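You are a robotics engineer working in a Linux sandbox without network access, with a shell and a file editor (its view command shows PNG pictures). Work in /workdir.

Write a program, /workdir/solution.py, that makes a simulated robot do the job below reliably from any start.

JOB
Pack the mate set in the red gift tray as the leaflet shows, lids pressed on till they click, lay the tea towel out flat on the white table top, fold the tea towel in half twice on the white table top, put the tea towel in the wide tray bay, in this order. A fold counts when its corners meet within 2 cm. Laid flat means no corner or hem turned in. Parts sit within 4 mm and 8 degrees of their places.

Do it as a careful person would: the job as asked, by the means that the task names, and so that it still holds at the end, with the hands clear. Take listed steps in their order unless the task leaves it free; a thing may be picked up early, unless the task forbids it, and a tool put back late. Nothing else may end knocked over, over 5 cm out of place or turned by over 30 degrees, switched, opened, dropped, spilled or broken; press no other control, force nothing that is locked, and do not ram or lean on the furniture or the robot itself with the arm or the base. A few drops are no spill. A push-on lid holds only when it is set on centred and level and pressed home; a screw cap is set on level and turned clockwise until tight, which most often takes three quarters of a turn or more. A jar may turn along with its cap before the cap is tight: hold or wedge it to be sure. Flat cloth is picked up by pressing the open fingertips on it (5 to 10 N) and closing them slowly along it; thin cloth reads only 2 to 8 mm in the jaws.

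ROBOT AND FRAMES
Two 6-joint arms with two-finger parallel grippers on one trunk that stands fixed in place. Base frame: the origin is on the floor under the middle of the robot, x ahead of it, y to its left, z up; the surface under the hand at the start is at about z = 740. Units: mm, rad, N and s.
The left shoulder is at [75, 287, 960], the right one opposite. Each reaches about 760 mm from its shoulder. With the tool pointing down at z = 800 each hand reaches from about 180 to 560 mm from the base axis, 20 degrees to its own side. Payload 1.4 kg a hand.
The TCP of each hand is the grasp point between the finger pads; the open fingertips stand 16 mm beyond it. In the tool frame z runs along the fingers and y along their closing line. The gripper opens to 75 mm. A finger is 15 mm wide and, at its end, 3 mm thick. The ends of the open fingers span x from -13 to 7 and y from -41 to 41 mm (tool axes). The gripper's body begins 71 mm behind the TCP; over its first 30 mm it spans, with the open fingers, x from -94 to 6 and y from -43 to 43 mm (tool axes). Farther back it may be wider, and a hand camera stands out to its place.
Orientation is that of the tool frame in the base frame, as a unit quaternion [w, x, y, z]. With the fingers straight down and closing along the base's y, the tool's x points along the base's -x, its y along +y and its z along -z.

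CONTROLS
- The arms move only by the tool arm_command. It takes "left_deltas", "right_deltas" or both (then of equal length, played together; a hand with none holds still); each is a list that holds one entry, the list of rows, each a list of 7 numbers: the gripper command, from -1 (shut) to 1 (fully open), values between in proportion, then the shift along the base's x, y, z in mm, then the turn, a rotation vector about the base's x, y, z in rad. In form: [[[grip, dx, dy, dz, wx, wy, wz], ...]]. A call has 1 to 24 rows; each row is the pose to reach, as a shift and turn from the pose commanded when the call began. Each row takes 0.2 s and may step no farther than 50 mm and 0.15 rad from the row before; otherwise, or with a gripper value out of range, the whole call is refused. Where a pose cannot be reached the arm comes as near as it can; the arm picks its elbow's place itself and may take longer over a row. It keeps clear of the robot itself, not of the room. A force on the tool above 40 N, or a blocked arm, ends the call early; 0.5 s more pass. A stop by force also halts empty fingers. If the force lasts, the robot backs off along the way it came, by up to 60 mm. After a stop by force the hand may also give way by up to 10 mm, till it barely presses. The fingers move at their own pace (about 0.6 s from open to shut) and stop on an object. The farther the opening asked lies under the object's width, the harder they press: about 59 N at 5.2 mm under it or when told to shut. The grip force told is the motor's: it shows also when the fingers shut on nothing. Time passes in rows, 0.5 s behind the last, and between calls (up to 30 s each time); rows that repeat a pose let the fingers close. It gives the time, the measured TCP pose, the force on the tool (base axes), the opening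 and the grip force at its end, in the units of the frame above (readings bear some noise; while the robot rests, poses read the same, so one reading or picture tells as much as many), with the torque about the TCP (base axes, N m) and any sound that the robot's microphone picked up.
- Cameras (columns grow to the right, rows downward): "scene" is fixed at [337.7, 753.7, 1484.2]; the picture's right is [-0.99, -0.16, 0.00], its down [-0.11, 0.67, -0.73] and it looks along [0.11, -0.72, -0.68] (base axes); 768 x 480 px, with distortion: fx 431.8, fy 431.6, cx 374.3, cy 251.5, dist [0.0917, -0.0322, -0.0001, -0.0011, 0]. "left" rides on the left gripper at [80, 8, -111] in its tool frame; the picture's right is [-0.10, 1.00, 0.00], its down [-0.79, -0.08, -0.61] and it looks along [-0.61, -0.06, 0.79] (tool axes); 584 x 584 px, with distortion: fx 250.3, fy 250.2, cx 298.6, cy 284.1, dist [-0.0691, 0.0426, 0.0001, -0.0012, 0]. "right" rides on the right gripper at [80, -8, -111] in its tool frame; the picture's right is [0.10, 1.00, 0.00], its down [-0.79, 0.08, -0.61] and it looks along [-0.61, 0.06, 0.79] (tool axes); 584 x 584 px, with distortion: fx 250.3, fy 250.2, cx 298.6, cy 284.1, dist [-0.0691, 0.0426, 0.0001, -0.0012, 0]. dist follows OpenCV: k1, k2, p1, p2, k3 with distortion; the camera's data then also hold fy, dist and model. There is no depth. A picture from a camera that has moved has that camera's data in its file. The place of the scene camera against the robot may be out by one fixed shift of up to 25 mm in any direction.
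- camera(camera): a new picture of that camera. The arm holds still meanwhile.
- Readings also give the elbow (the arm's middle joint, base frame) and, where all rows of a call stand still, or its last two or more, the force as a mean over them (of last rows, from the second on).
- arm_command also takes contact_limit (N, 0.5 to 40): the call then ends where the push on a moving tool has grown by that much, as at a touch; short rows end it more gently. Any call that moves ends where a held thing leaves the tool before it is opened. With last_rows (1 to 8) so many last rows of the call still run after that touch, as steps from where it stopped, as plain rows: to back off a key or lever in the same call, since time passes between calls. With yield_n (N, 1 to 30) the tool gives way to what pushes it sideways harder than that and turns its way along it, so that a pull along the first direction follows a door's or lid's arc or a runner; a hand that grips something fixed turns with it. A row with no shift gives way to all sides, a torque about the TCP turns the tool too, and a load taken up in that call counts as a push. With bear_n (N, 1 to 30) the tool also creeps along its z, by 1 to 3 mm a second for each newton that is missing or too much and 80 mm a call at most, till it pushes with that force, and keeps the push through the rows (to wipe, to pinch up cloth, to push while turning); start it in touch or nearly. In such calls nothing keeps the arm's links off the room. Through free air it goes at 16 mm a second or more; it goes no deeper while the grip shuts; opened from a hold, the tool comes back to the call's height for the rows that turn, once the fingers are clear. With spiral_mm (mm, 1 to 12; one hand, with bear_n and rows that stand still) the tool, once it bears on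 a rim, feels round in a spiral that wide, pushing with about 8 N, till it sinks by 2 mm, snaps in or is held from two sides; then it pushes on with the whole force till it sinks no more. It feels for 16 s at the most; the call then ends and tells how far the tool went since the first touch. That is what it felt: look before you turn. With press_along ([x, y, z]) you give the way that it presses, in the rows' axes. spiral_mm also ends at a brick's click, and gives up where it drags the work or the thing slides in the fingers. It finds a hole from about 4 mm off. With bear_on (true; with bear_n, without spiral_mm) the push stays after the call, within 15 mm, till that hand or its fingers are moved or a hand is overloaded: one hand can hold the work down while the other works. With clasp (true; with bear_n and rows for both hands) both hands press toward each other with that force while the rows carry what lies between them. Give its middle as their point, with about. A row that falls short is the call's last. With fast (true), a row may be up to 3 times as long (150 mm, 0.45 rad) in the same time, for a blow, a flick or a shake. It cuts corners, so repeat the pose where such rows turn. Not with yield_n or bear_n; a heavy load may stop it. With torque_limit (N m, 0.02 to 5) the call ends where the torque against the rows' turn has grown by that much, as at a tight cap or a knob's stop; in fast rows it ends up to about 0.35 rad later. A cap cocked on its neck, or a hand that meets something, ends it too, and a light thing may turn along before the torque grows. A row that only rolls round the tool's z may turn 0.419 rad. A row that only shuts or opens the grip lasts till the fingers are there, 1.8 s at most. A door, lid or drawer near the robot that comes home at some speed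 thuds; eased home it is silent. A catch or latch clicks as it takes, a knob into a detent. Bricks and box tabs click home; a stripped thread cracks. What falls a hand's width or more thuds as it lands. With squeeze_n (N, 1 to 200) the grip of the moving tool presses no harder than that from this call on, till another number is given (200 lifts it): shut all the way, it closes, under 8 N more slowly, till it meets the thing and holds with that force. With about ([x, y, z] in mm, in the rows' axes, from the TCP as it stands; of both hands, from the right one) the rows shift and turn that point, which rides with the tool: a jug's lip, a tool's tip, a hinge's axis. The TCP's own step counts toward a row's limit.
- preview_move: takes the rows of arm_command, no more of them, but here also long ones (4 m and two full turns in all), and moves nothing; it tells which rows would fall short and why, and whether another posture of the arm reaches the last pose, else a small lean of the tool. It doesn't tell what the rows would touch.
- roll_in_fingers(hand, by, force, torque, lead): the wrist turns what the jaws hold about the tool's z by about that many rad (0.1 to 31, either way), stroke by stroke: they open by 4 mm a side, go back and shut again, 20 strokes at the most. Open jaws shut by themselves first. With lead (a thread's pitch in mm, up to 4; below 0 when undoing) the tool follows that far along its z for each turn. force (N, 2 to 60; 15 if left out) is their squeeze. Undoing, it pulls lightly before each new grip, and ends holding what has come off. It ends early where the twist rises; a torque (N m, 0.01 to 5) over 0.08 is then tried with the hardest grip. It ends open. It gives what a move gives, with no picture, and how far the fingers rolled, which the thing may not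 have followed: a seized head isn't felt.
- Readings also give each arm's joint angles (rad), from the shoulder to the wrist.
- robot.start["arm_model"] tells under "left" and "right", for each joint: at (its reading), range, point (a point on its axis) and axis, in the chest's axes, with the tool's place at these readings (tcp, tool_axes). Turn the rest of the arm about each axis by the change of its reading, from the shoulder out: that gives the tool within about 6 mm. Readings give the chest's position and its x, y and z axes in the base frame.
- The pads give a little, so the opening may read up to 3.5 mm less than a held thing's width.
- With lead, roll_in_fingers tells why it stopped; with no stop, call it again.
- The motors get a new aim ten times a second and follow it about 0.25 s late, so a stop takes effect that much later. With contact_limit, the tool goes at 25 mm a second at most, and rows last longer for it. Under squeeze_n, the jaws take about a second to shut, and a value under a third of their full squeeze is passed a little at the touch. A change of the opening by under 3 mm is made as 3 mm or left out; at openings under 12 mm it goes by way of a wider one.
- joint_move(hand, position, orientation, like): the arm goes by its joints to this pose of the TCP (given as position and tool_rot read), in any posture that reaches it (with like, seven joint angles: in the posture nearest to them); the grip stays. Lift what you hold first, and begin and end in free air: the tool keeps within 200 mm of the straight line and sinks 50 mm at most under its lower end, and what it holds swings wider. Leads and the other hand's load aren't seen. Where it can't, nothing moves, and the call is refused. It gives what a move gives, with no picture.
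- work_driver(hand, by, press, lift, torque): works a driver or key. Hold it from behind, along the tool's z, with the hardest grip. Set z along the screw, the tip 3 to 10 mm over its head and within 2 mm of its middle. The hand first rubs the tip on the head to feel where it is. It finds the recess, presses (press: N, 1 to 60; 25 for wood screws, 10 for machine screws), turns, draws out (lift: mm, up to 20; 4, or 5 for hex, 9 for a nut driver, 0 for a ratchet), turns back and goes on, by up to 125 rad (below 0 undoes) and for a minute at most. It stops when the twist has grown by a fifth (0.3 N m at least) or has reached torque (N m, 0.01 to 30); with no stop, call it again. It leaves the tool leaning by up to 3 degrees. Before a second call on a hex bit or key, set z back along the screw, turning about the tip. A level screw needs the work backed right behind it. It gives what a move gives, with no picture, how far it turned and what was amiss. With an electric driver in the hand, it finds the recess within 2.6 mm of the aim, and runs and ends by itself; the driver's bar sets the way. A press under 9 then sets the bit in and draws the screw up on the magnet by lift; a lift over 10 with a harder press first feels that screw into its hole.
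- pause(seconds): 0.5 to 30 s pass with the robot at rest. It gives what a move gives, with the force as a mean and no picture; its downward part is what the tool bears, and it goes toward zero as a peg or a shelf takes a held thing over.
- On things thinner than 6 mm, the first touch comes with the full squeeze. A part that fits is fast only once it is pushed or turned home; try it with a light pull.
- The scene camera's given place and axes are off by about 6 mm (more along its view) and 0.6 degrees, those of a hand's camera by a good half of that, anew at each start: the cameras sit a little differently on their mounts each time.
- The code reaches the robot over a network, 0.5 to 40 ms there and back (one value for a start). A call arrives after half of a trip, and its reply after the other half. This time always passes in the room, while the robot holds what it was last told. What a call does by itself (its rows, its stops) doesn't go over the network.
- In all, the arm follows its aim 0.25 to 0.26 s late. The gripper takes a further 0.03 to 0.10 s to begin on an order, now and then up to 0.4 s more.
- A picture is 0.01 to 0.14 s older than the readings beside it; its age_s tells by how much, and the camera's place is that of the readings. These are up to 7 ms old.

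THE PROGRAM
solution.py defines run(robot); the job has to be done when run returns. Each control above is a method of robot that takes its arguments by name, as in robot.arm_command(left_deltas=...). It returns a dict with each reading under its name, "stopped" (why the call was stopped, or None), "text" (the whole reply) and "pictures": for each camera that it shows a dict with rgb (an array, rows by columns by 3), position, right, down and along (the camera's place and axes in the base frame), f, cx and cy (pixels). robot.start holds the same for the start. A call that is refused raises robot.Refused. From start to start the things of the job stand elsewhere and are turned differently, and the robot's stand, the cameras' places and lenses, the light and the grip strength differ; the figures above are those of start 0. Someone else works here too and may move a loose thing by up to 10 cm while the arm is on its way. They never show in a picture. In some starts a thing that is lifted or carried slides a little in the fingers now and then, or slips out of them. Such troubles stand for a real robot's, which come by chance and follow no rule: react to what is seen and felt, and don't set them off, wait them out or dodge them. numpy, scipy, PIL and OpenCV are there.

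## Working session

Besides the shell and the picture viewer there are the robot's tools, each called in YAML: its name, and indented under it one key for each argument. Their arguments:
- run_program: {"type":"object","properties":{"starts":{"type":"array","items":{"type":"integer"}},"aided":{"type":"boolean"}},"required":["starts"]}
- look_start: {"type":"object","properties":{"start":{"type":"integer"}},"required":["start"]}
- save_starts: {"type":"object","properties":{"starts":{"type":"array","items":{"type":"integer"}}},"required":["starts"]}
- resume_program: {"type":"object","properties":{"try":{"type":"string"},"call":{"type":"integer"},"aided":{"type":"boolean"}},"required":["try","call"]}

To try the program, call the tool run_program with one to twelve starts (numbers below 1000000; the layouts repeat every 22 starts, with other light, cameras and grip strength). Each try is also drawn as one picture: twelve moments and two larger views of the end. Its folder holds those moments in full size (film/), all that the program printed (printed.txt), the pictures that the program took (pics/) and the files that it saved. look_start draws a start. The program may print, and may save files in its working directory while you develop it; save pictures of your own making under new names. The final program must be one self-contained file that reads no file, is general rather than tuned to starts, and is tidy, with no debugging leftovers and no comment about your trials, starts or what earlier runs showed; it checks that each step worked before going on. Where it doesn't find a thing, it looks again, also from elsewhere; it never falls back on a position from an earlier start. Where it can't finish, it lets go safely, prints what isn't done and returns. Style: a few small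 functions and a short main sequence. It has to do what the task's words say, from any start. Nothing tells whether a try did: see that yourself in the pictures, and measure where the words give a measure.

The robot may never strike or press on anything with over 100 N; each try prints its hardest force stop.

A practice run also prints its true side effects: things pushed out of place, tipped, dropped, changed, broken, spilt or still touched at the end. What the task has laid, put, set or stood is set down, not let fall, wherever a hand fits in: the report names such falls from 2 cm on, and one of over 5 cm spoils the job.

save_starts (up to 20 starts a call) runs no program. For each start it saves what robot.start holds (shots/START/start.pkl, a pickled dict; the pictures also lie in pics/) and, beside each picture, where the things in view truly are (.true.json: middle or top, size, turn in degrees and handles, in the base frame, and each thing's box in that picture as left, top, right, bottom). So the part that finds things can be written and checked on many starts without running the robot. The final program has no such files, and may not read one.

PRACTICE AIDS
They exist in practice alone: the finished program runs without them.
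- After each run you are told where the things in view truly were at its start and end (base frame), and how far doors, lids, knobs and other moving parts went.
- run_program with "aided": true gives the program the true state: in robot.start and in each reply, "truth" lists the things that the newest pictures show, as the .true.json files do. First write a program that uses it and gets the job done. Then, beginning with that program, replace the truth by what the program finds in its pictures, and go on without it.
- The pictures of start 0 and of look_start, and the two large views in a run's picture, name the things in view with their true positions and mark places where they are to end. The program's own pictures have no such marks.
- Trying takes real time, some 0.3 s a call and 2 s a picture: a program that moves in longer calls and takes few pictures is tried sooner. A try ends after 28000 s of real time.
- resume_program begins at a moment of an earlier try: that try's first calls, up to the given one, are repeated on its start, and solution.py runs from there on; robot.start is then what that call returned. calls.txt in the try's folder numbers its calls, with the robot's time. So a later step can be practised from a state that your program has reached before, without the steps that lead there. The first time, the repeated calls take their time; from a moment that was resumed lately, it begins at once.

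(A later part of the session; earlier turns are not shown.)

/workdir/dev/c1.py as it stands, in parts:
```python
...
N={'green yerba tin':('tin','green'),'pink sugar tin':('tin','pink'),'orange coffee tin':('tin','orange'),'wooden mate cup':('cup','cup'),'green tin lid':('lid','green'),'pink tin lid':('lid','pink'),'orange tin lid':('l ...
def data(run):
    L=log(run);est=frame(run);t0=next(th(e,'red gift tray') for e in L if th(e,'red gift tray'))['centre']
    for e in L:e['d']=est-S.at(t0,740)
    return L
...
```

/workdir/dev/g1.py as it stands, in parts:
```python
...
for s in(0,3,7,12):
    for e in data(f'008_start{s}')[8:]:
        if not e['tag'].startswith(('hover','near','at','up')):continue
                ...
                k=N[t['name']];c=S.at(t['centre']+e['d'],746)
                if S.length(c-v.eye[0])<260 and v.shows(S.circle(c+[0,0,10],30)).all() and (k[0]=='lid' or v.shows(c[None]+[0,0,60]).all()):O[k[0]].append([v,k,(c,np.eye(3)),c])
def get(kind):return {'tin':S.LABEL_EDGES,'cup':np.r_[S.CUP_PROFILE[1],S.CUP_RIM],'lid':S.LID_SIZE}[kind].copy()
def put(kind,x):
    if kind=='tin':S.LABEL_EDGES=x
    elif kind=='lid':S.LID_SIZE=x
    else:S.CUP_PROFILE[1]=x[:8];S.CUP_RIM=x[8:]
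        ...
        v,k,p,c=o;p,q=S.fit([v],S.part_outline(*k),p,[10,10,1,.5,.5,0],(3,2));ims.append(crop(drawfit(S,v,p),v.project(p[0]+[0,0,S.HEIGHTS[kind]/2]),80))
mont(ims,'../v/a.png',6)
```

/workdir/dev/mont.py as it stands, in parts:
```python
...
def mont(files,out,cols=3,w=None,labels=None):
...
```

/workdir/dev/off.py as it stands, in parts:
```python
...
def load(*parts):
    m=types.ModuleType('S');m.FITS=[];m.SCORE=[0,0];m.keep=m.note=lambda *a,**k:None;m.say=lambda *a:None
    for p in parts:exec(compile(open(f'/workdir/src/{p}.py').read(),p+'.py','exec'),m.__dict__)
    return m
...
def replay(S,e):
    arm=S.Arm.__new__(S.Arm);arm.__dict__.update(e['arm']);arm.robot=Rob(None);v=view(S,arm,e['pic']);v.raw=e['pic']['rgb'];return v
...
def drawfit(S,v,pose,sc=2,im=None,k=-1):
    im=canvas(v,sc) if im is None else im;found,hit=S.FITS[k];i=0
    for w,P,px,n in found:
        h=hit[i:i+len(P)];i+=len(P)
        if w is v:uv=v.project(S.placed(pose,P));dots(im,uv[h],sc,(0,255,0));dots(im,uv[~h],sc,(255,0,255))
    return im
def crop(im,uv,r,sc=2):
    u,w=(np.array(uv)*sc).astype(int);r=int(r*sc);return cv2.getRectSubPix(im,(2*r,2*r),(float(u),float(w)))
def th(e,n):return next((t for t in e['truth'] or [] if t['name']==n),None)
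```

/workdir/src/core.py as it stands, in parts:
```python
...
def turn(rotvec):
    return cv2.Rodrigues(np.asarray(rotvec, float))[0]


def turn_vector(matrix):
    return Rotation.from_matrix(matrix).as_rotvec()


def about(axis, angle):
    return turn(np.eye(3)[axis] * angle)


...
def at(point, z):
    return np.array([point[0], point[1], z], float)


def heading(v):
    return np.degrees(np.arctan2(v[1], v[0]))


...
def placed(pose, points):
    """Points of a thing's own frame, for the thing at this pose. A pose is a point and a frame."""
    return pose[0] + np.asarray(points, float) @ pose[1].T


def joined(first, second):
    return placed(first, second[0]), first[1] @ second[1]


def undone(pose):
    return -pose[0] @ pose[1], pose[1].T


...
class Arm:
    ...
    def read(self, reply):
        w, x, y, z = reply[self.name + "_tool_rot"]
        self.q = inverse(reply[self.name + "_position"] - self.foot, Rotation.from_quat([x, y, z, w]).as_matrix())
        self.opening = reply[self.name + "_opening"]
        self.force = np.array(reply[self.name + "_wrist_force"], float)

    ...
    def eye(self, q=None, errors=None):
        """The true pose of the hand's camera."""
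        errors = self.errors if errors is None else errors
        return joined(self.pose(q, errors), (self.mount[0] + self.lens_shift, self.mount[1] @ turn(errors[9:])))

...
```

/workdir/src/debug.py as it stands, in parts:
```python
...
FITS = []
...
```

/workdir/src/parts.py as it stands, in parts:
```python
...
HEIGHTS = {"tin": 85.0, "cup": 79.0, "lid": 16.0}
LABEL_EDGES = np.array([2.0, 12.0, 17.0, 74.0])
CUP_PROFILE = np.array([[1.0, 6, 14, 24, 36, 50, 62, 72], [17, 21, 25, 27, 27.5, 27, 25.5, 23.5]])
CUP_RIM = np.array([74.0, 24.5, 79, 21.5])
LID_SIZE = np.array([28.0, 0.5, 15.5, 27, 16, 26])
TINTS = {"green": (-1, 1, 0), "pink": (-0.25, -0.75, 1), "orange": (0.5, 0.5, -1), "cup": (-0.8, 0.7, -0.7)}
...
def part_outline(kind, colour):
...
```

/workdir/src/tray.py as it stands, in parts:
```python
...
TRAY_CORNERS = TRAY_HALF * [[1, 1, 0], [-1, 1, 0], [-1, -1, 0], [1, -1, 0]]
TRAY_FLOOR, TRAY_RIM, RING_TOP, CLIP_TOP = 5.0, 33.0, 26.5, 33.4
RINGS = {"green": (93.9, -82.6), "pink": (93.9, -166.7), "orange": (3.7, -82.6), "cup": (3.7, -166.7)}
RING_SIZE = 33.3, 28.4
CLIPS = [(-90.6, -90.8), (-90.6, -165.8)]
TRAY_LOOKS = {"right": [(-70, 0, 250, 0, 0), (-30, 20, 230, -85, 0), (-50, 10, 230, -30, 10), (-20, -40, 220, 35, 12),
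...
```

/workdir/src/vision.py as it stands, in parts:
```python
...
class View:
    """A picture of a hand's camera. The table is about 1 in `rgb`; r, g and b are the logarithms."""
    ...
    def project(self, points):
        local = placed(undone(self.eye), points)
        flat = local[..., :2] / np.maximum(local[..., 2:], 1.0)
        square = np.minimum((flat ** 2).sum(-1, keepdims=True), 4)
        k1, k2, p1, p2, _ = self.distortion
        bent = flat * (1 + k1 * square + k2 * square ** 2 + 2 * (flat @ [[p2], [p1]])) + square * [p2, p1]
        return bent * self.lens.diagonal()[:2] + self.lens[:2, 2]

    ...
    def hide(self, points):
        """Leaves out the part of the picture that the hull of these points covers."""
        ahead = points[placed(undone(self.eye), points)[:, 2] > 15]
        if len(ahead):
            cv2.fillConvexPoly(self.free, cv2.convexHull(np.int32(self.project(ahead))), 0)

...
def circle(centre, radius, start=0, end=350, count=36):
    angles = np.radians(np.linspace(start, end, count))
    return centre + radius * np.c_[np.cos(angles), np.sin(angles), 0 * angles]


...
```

View /workdir/v/a.png

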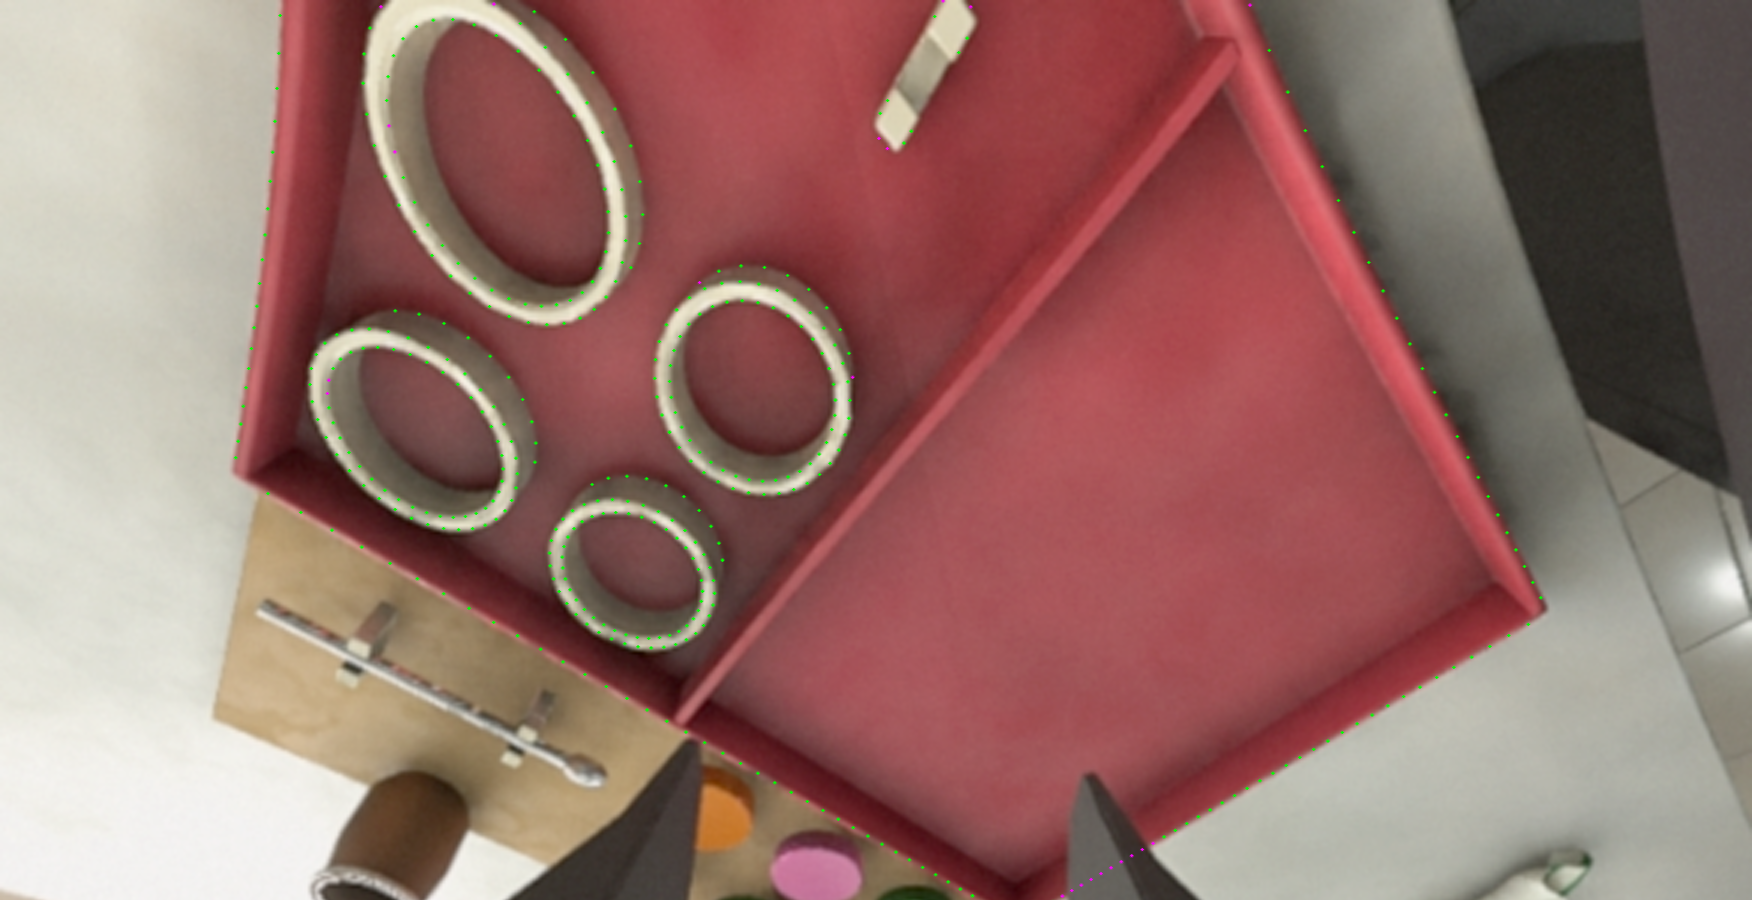

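```bash
cd /workdir && python3 - <<'E'
import re
s=open('src/tray.py').read()
s=s.replace("5.0, 33.0, 26.5, 33.4","5.0, 30.5, 26.2, 32.8").replace('{"green": (93.9, -82.6), "pink": (93.9, -166.7), "orange": (3.7, -82.6), "cup": (3.7, -166.7)}','{"green": (95, -82), "pink": (95, -166), "orange": (5, -82), "cup": (5, -166)}').replace("33.3, 28.4","33.2, 28.2").replace("[(-90.6, -90.8), (-90.6, -165.8)]","[(-90, -90.2), (-90, -165.2)]")
open('src/tray.py','w').write(s)
s=open('src/parts.py').read()
s=s.replace("[2.0, 12.0, 17.0, 74.0]","[2.5, 11.2, 16.8, 74.1]").replace("[17, 21, 25, 27, 27.5, 27, 25.5, 23.5]","[21, 23.5, 26.2, 26.8, 26.8, 26.4, 24.5, 24.6]").replace("[74.0, 24.5, 79, 21.5]","[74.0, 25.6, 79, 21.2]").replace("[28.0, 0.5, 15.5, 27, 16, 26]","[27.5, 0, 16, 27.5, 16, 27]")
open('src/parts.py','w').write(s)
E
cd dev; cat > g3.py <<'E'
from c1 import *
S=load('core','vision','tray','parts')
np.set_printoptions(precision=1)
exec(open('g1.py').read().split("O[k[0]].append([v,k,(c,np.eye(3)),c])")[1].split('ims=[]')[0])
pc=S.View.tint;cache={}
def paint(v,c):
    if (id(v),c) not in cache:cache[id(v),c]=pc(v,c)
    return cache[id(v),c]
S.View.tint=paint
O={'tin':[],'cup':[],'lid':[]};TQ=[]
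for s in(0,3,7,12):
    for e in data(f'008_start{s}')[8:]:
        if not e['tag'].startswith('over') or 'straw' in e['tag']:continue
        v=replay(S,e);n=e['tag'][5:];t=th(e,n);tr=th(e,'red gift tray');k=N[n]
        if not t or not tr:continue
        free=v.free.copy()
        for o in e['truth']:
            if o['name'] in N:v.hide(np.vstack([S.circle(o['centre']+e['d']+[0,0,z*o['size'][2]/2],31 if o['tilt']<20 else 45) for z in(-1.1,1.1)]))
        tc=S.at(tr['centre'],740);g=(tc+e['d'],S.about(2,.01));p,q=S.fit([v],S.tray_outline,g,[4,4,3,1,1,1],(12,6,3,2));v.free=free;TQ.append((q,*(p[0]-g[0]),*np.degrees(S.turn_vector(p[1]))))
        if q>.55 and t['tilt']<12:
            mid=S.placed(p,t['centre']-tc);O[k[0]].append([v,k,(mid-[0,0,S.HEIGHTS[k[0]]/2],np.eye(3)),mid,t['tilt'],s])
TQ=np.array(TQ);print('tray',np.percentile(TQ[:,0],[10,50]).round(2).tolist(),TQ[:,1:].mean(0),TQ[:,1:].std(0))
ims=[]
for kind,E in O.items():
    H_=S.HEIGHTS[kind]/2*S.UP
    for it in range(5):
        x0=get(kind);A=np.eye(len(x0))*2;b=np.zeros(len(x0));Q=[]
        for o in E:
            v,k,p,c=o[:4];ol=S.part_outline(*k);p,q=S.fit([v],ol,p,[5,5,5,3,3,0],(12,8,4,3) if it<1 else (3,2));o[2]=p;Q.append(q)
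            if q<.4:continue
            _,P,px,n=S.FITS[-1][0][0];eye=S.placed(S.undone(p),v.eye[0])
            def f(x):
                put(kind,x0+x[5:]);P=np.vstack([c[0] for c in ol(v,eye)]);pp=S.joined(p,(x[:3],S.turn([x[3]/50,x[4]/50,0])))
                return np.r_[((v.project(S.placed(pp,P))-px)*n).sum(1),(S.placed(pp,H_)-c)*3,(np.degrees(np.arccos(pp[1][2,2]-1e-4))-max(o[4],.8))]
            z=np.zeros(5+len(x0));r0=f(z);J=np.array([(f(d*.01)-r0)/.01 for d in np.eye(len(z))]).T;f(z)
            w=1/(1+(r0/1.)**2);w[-4:]=1/(1+(r0[-4:]/12)**2);H=J.T@(J*w[:,None]);g=J.T@(w*r0);T=H[5:,:5]@np.linalg.inv(H[:5,:5]);A+=H[5:,5:]-T@H[:5,5:];b+=g[5:]-T@g[:5]
        d=np.array([np.r_[(S.placed(o[2],H_)-o[3])@S.about(2,np.radians(S.heading(-o[0].hand[1][:,0]))),np.degrees(np.arccos(o[2][1][2,2]))-o[4]] for o in E]);print(kind,len(E),get(kind),'share',np.percentile(Q,[10,50]).round(2).tolist(),np.median(d,0),1.5*np.median(abs(d-np.median(d,0)),0))
        put(kind,x0-np.linalg.solve(A,b))
    for o in E[::len(E)//6][:6]:
        v,k,p=o[:3];p,q=S.fit([v],S.part_outline(*k),p,[5,5,5,3,3,0],(3,2));ims.append(crop(drawfit(S,v,p),v.project(p[0]+H_),100))
mont(ims,'../v/a.png',6,330)
E
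python3 g3.py
```

```text
tray [0.22, 0.34] [-1.3 -3.7  0.9 -0.4 -0.5  0.1] [1.4 1.5 2.  0.5 0.5 0.6]
tin 12 [ 2.5 11.2 16.8 74.1] share [0.88, 0.93] [-1.  -0.5  1.2 -0. ] [0.5 0.4 0.5 0.6]
tin 12 [ 2.6 11.5 16.9 74.9] share [0.88, 0.93] [-0.9 -0.5  0.6  0.3] [0.6 0.4 0.8 0.8]
tin 12 [ 2.6 11.5 17.  75. ] share [0.88, 0.93] [-0.8 -0.5  0.6  0.4] [0.7 0.3 0.8 0.8]
tin 12 [ 2.6 11.5 17.  75. ] share [0.87, 0.93] [-0.8 -0.5  0.6  0.4] [0.7 0.3 0.9 0.8]
tin 12 [ 2.6 11.5 17.  75. ] share [0.87, 0.93] [-0.8 -0.5  0.6  0.4] [0.7 0.3 1.  0.8]Traceback (most recent call last):
  File "/workdir/dev/g3.py", line 37, in <module>
    d=np.array([np.r_[(S.placed(o[2],H_)-o[3])@S.about(2,np.radians(S.heading(-o[0].hand[1][:,0]))),np.degrees(np.arccos(o[2][1][2,2]))-o[4]] for o in E]);print(kind,len(E),get(kind),'share',np.percentile(Q,[10,50]).round(2).tolist(),np.median(d,0),1.5*np.median(abs(d-np.median(d,0)),0))
                                                                                                                                                                                               ~~~~~~~~~~~~~^^^^^^^^^^^
    return _quantile_unchecked(
        a, q, axis, out, overwrite_input, method, keepdims, weights)
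    return _ureduce(a,
                    func=_quantile_ureduce_func,
    ...<5 lines>...
                    overwrite_input=overwrite_input,
                    method=method)
    r = func(a, **kwargs)
    result = _quantile(arr,
                       quantiles=q,
    ...<2 lines>...
                       out=out,
                       weights=wgt)
    slices_having_nans = np.isnan(arr[-1, ...])
                                  ~~~^^^^^^^^^
IndexError: index -1 is out of bounds for axis 0 with size 0
```

View /workdir/v/a.png

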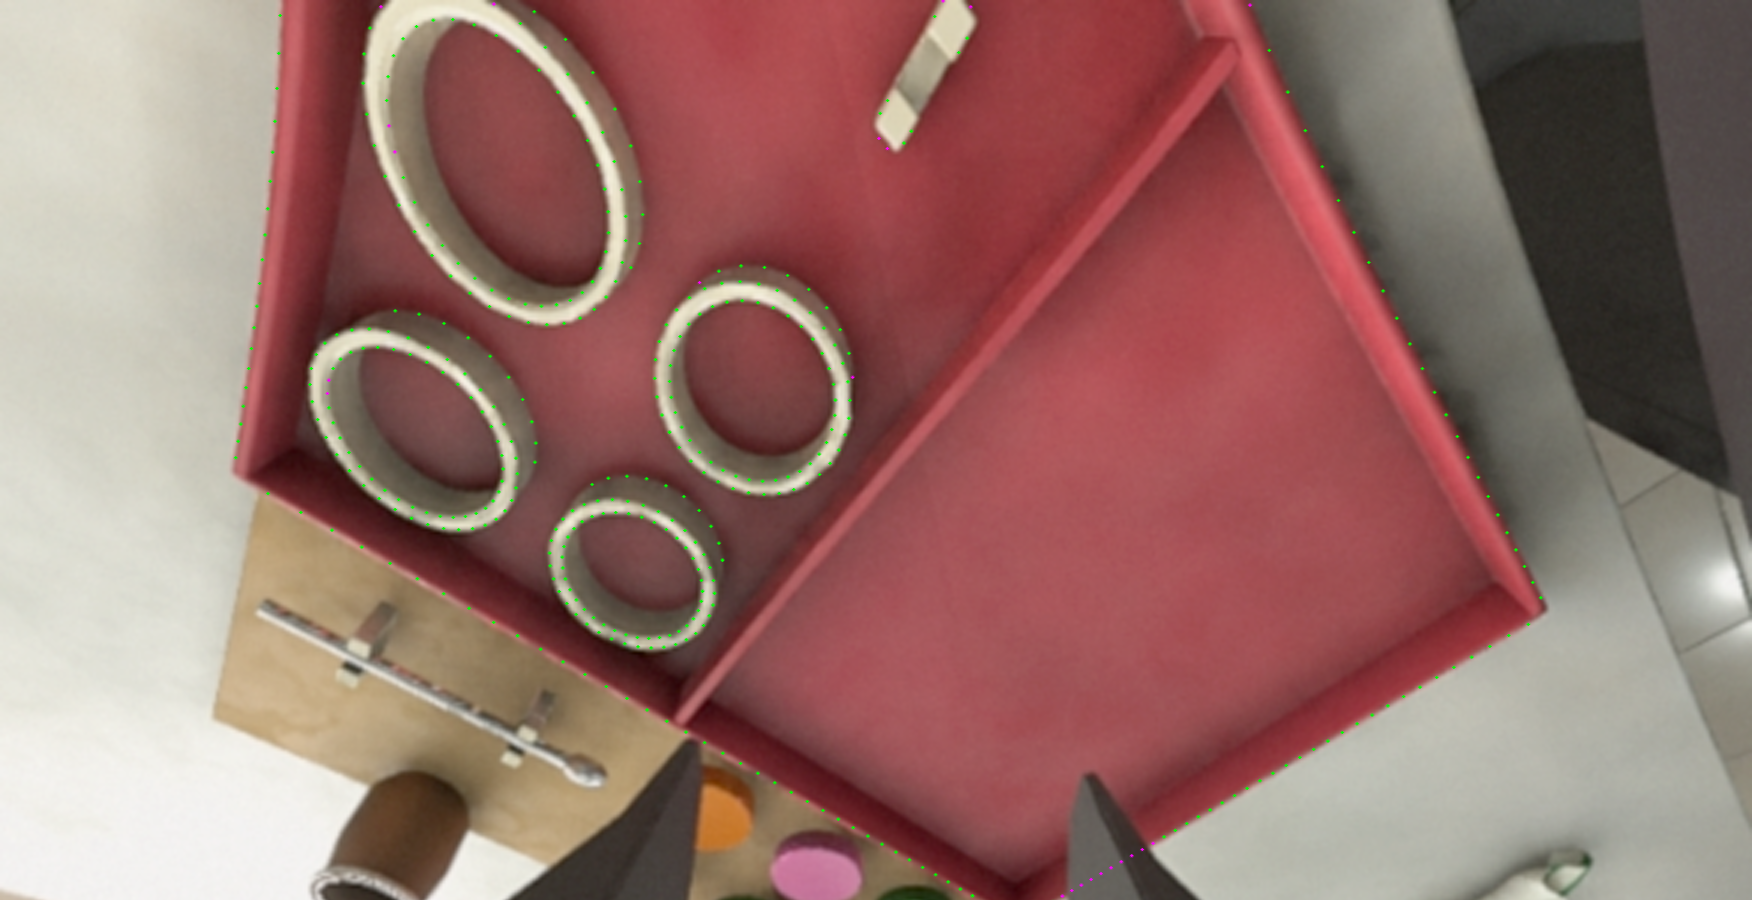

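```bash
cd /workdir; ls; ls src dev; wc -l src/*.py; cat build.py; cat src/core.py
```

```text
build.py
dev
pics
runs
shots
solution.py
src
start0
v
dev:
c1.py
fing.py
fit1.py
fit2.pkl
fit2.py
fit3.py
g1.py
g2.py
g3.py
kin.py
lib0.py
m1.py
m2.py
m3.py
mont.py
off.py
show.py
sum.py
sum2.py
t1.py
t2.py
vis.py
z.py

src:
core.py
debug.py
parts.py
tray.py
vision.py
x1.py
x2.py
x3.py
  255 src/core.py
   37 src/debug.py
  110 src/parts.py
  127 src/tray.py
  138 src/vision.py
   52 src/x1.py
   70 src/x2.py
   18 src/x3.py
  807 total
import sys
parts=sys.argv[1:]
src=''.join(open(f'src/{p}.py').read() for p in parts)
compile(src,'solution.py','exec')
open('solution.py','w').write(src)
"""Packs the mate set in the gift tray, then spreads, folds and packs the tea towel."""
import cv2
import numpy as np
from scipy.interpolate import CubicSpline
from scipy.ndimage import map_coordinates
from scipy.optimize import least_squares
from scipy.spatial.transform import Rotation

TABLE = 740.0
UP = np.array([0.0, 0.0, 1.0])
DOWN = np.diag([-1.0, 1.0, -1.0])


class Trouble(Exception):
    """A step could not be done."""


# ---------------------------------------------------------------- geometry

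def turn(rotvec):
    return cv2.Rodrigues(np.asarray(rotvec, float))[0]


def turn_vector(matrix):
    return Rotation.from_matrix(matrix).as_rotvec()


def about(axis, angle):
    return turn(np.eye(3)[axis] * angle)


def unit(v):
    v = np.asarray(v, float)
    return v / (np.linalg.norm(v, axis=-1, keepdims=True) + 1e-9)


def length(v):
    return np.linalg.norm(v, axis=-1)


def at(point, z):
    return np.array([point[0], point[1], z], float)


def heading(v):
    return np.degrees(np.arctan2(v[1], v[0]))


def toward(degrees):
    return np.array([np.cos(np.radians(degrees)), np.sin(np.radians(degrees)), 0.0])


def wrap(degrees, period=360):
    return (degrees + period / 2) % period - period / 2


def placed(pose, points):
    """Points of a thing's own frame, for the thing at this pose. A pose is a point and a frame."""
    return pose[0] + np.asarray(points, float) @ pose[1].T


def joined(first, second):
    return placed(first, second[0]), first[1] @ second[1]


def undone(pose):
    return -pose[0] @ pose[1], pose[1].T


def camera_pose(picture):
    left, _, right = np.linalg.svd(np.transpose([picture["right"], picture["down"], picture["along"]]))
    return np.array(picture["position"], float), left @ right


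def facing(yaw, tilt=0.0):
    """Fingers down, camera looking toward `yaw`, fingertips swung forward by `tilt` degrees."""
    return about(2, np.radians(yaw)) @ about(1, -np.radians(tilt)) @ DOWN


# ---------------------------------------------------------------- arms

JOINT_LOW = np.array([-2.4, -1.35, 0.62, -1.45, -1.4, -1.96])
JOINT_HIGH = np.array([2.4, 1.95, 2.75, 1.45, 1.4, 1.96])
FRICTION = np.radians([0.25, 0.6, 0.5, 0.45, 0.35, 0.36])


def forward(q):
    """Pose of the TCP, from the foot of the arm, at the joint angles q."""
    frame = about(2, q[0])
    point = frame @ [20, 0, 0]
    for angle, link in ((q[1], [0, 0, 264]), (q[2] - np.pi / 2, [245, 0, 60]), (q[3] - np.pi / 2, [0, 0, -74])):
        frame = frame @ about(1, angle)
        point = point + frame @ link
    frame = frame @ about(0, q[4]) @ about(2, -q[5])
    return point + frame @ [-44, 0, -166], frame @ DOWN


def inverse(point, frame):
    """Joint angles for a pose of the TCP; beyond its reach the arm is taken as stretched."""
    wrist = point - frame @ [44, 0, 166]
    swing = np.arctan2(wrist[1], wrist[0])
    local = about(2, -swing) @ frame
    pitch = np.arctan2(local[0, 2], -local[2, 2])
    out = np.hypot(wrist[0], wrist[1]) - 20 - 74 * np.sin(pitch)
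    up = wrist[2] + 74 * np.cos(pitch)
    upper, fore = 264, np.hypot(245, 60)
    bend = np.arccos(np.clip((out ** 2 + up ** 2 - upper ** 2 - fore ** 2) / (2 * upper * fore), -1, 1))
    shoulder = np.arctan2(out, up) - np.arctan2(fore * np.sin(bend), upper + fore * np.cos(bend))
    elbow = bend + np.arctan2(60, 245)
    return np.array([swing, shoulder, elbow, np.pi - pitch - shoulder - elbow,
                     np.arcsin(np.clip(local[1, 2], -1, 1)), np.arctan2(local[1, 0], local[1, 1])])


class Arm:
    """One arm. Its poses are true ones: the readings, corrected by what its camera has seen."""

    def __init__(self, robot, name):
        self.robot, self.name = robot, name
        self.side = 1 if name == "left" else -1
        self.foot = np.array([60.0, 300.0 * self.side, 960.0])
        self.errors = np.zeros(12)  # joint offsets, shift of the foot, turn of the camera
        self.lens_shift = np.zeros(3)
        self.white = np.full(3, 190.0)
        self.lag = np.zeros(6)
        self.read(robot.start)
        self.gap = self.opening
        self.mount = joined(undone(self.pose()), camera_pose(robot.start["pictures"][name]))

    def read(self, reply):
        w, x, y, z = reply[self.name + "_tool_rot"]
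        self.q = inverse(reply[self.name + "_position"] - self.foot, Rotation.from_quat([x, y, z, w]).as_matrix())
        self.opening = reply[self.name + "_opening"]
        self.force = np.array(reply[self.name + "_wrist_force"], float)

    def pose(self, q=None, errors=None):
        errors = self.errors if errors is None else errors
        point, frame = forward((self.q if q is None else q) + errors[:6])
        return point + self.foot + errors[6:9], frame

    def eye(self, q=None, errors=None):
        """The true pose of the hand's camera."""
        errors = self.errors if errors is None else errors
        return joined(self.pose(q, errors), (self.mount[0] + self.lens_shift, self.mount[1] @ turn(errors[9:])))

    @property
    def point(self):
        return self.pose()[0]

    @property
    def frame(self):
        return self.pose()[1]

    def joints(self, point, frame):
        return inverse(point - self.foot - self.errors[6:9], frame) - self.errors[:6]

    def reaches(self, point, frame, margin=0.0):
        q = self.joints(point, frame)
        return bool(np.all(q > JOINT_LOW + margin) and np.all(q < JOINT_HIGH - margin))

    def bearing(self, point):
        return heading(np.asarray(point)[:2] - self.foot[:2])

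    def leaned(self, point, frame):
        """The frame, swung outward just far enough for the arm to reach the point."""
        axis = toward(self.bearing(point) - 90)
        for angle in range(0, 100, 2):
            swung = turn(axis * np.radians(angle)) @ frame
            if self.reaches(point, swung):
                return swung
        raise Trouble(f"the {self.name} hand cannot reach {np.round(point)}")

    def commands(self, poses):
        """Poses to command for these true poses, each joint led by its friction."""
        q, lag, result = self.q, self.lag, []
        for point, frame in poses:
            goal = self.joints(point, frame)
            lag = np.clip(lag + 8 * (goal - q), -FRICTION, FRICTION)
            q = goal
            result.append(q + lag)
        return result

    def follow(self, reply, command):
        """Takes in a reply and keeps track of how far the command leads each joint."""
        before = self.q
        self.read(reply)
        moved = self.q - before
        sliding = np.abs(moved) > 0.004
        self.lag = np.where(sliding, FRICTION * np.sign(moved), np.clip(command - self.q, -FRICTION, FRICTION))


def between(start, end, share):
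    """The pose that lies this share of the way from one pose to another."""
    return (start[0] + (end[0] - start[0]) * share,
            turn(turn_vector(end[1] @ start[1].T) * share) @ start[1])


def in_rows(paths, step):
    """Cuts paths of equally many poses into rows that are no longer than `step`."""
    here = {arm: arm.pose() for arm in paths}
    rows = {arm: [] for arm in paths}
    for index in range(len(next(iter(paths.values())))):
        count = max(max(length(path[index][0] - here[arm][0]) / step,
                        length(turn_vector(path[index][1] @ here[arm][1].T)) / 0.1) for arm, path in paths.items())
        count = max(1, int(np.ceil(count)))
        for arm, path in paths.items():
            for k in range(1, count + 1):
                point, frame = between(here[arm], path[index], k / count)
                rows[arm].append((point, frame if arm.reaches(point, frame, -0.05) else arm.leaned(point, frame)))
            here[arm] = path[index]
    return rows


def play(rows, gaps=None, **options):
    """Sends rows of true poses, and optionally of finger gaps, in as many calls as it takes."""
    count = len(next(iter(rows.values())))
    for first in range(0, count, 24):
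        deltas, last = {}, {}
        for arm, poses in rows.items():
            origin = previous = forward(arm.q + arm.lag)
            deltas[arm.name + "_deltas"] = [lines := []]
            for k, command in enumerate(arm.commands(poses[first:first + 24])):
                pose = forward(command)
                size = max(length(pose[0] - previous[0]) / 49, length(turn_vector(pose[1] @ previous[1].T)) / 0.145)
                previous = pose = between(previous, pose, 1 / max(size, 1))
                arm.gap = gaps[arm][first + k] if gaps and arm in gaps else arm.gap
                lines.append([float(v) for v in (np.clip(arm.gap / 37.5 - 1, -1, 1), *(pose[0] - origin[0]),
                                                 *turn_vector(pose[1] @ origin[1].T))])
            last[arm] = inverse(*previous)
        reply = arm.robot.arm_command(**deltas, **options)
        for arm in rows:
            arm.follow(reply, last[arm])
        note(reply, rows, first, options)  #D
        if reply["stopped"]:
            break
    return reply


def travel(paths, step=35.0, within=8.0, **options):
    """Moves one or both hands along their paths, and makes up for a miss at the end."""
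    reply = play(in_rows(paths, step), **options)
    for _ in range(4):
        if reply["stopped"] or all(length(arm.point - path[-1][0]) < within for arm, path in paths.items()):
            break
        reply = play(in_rows({arm: path[-1:] for arm, path in paths.items()}, step), **options)
    return reply


def move(arm, point, frame=None, **options):
    return travel({arm: [(np.asarray(point, float), arm.frame if frame is None else frame)]}, **options)


def fingers(gaps, rows=3, **options):
    """Takes the fingers of one or both hands to these gaps while the hands hold still."""
    return play({arm: [arm.pose()] * (rows + 1) for arm in gaps},
                {arm: [*np.linspace(arm.gap, gap, rows + 1)[1:], gap] for arm, gap in gaps.items()}, **options)
```

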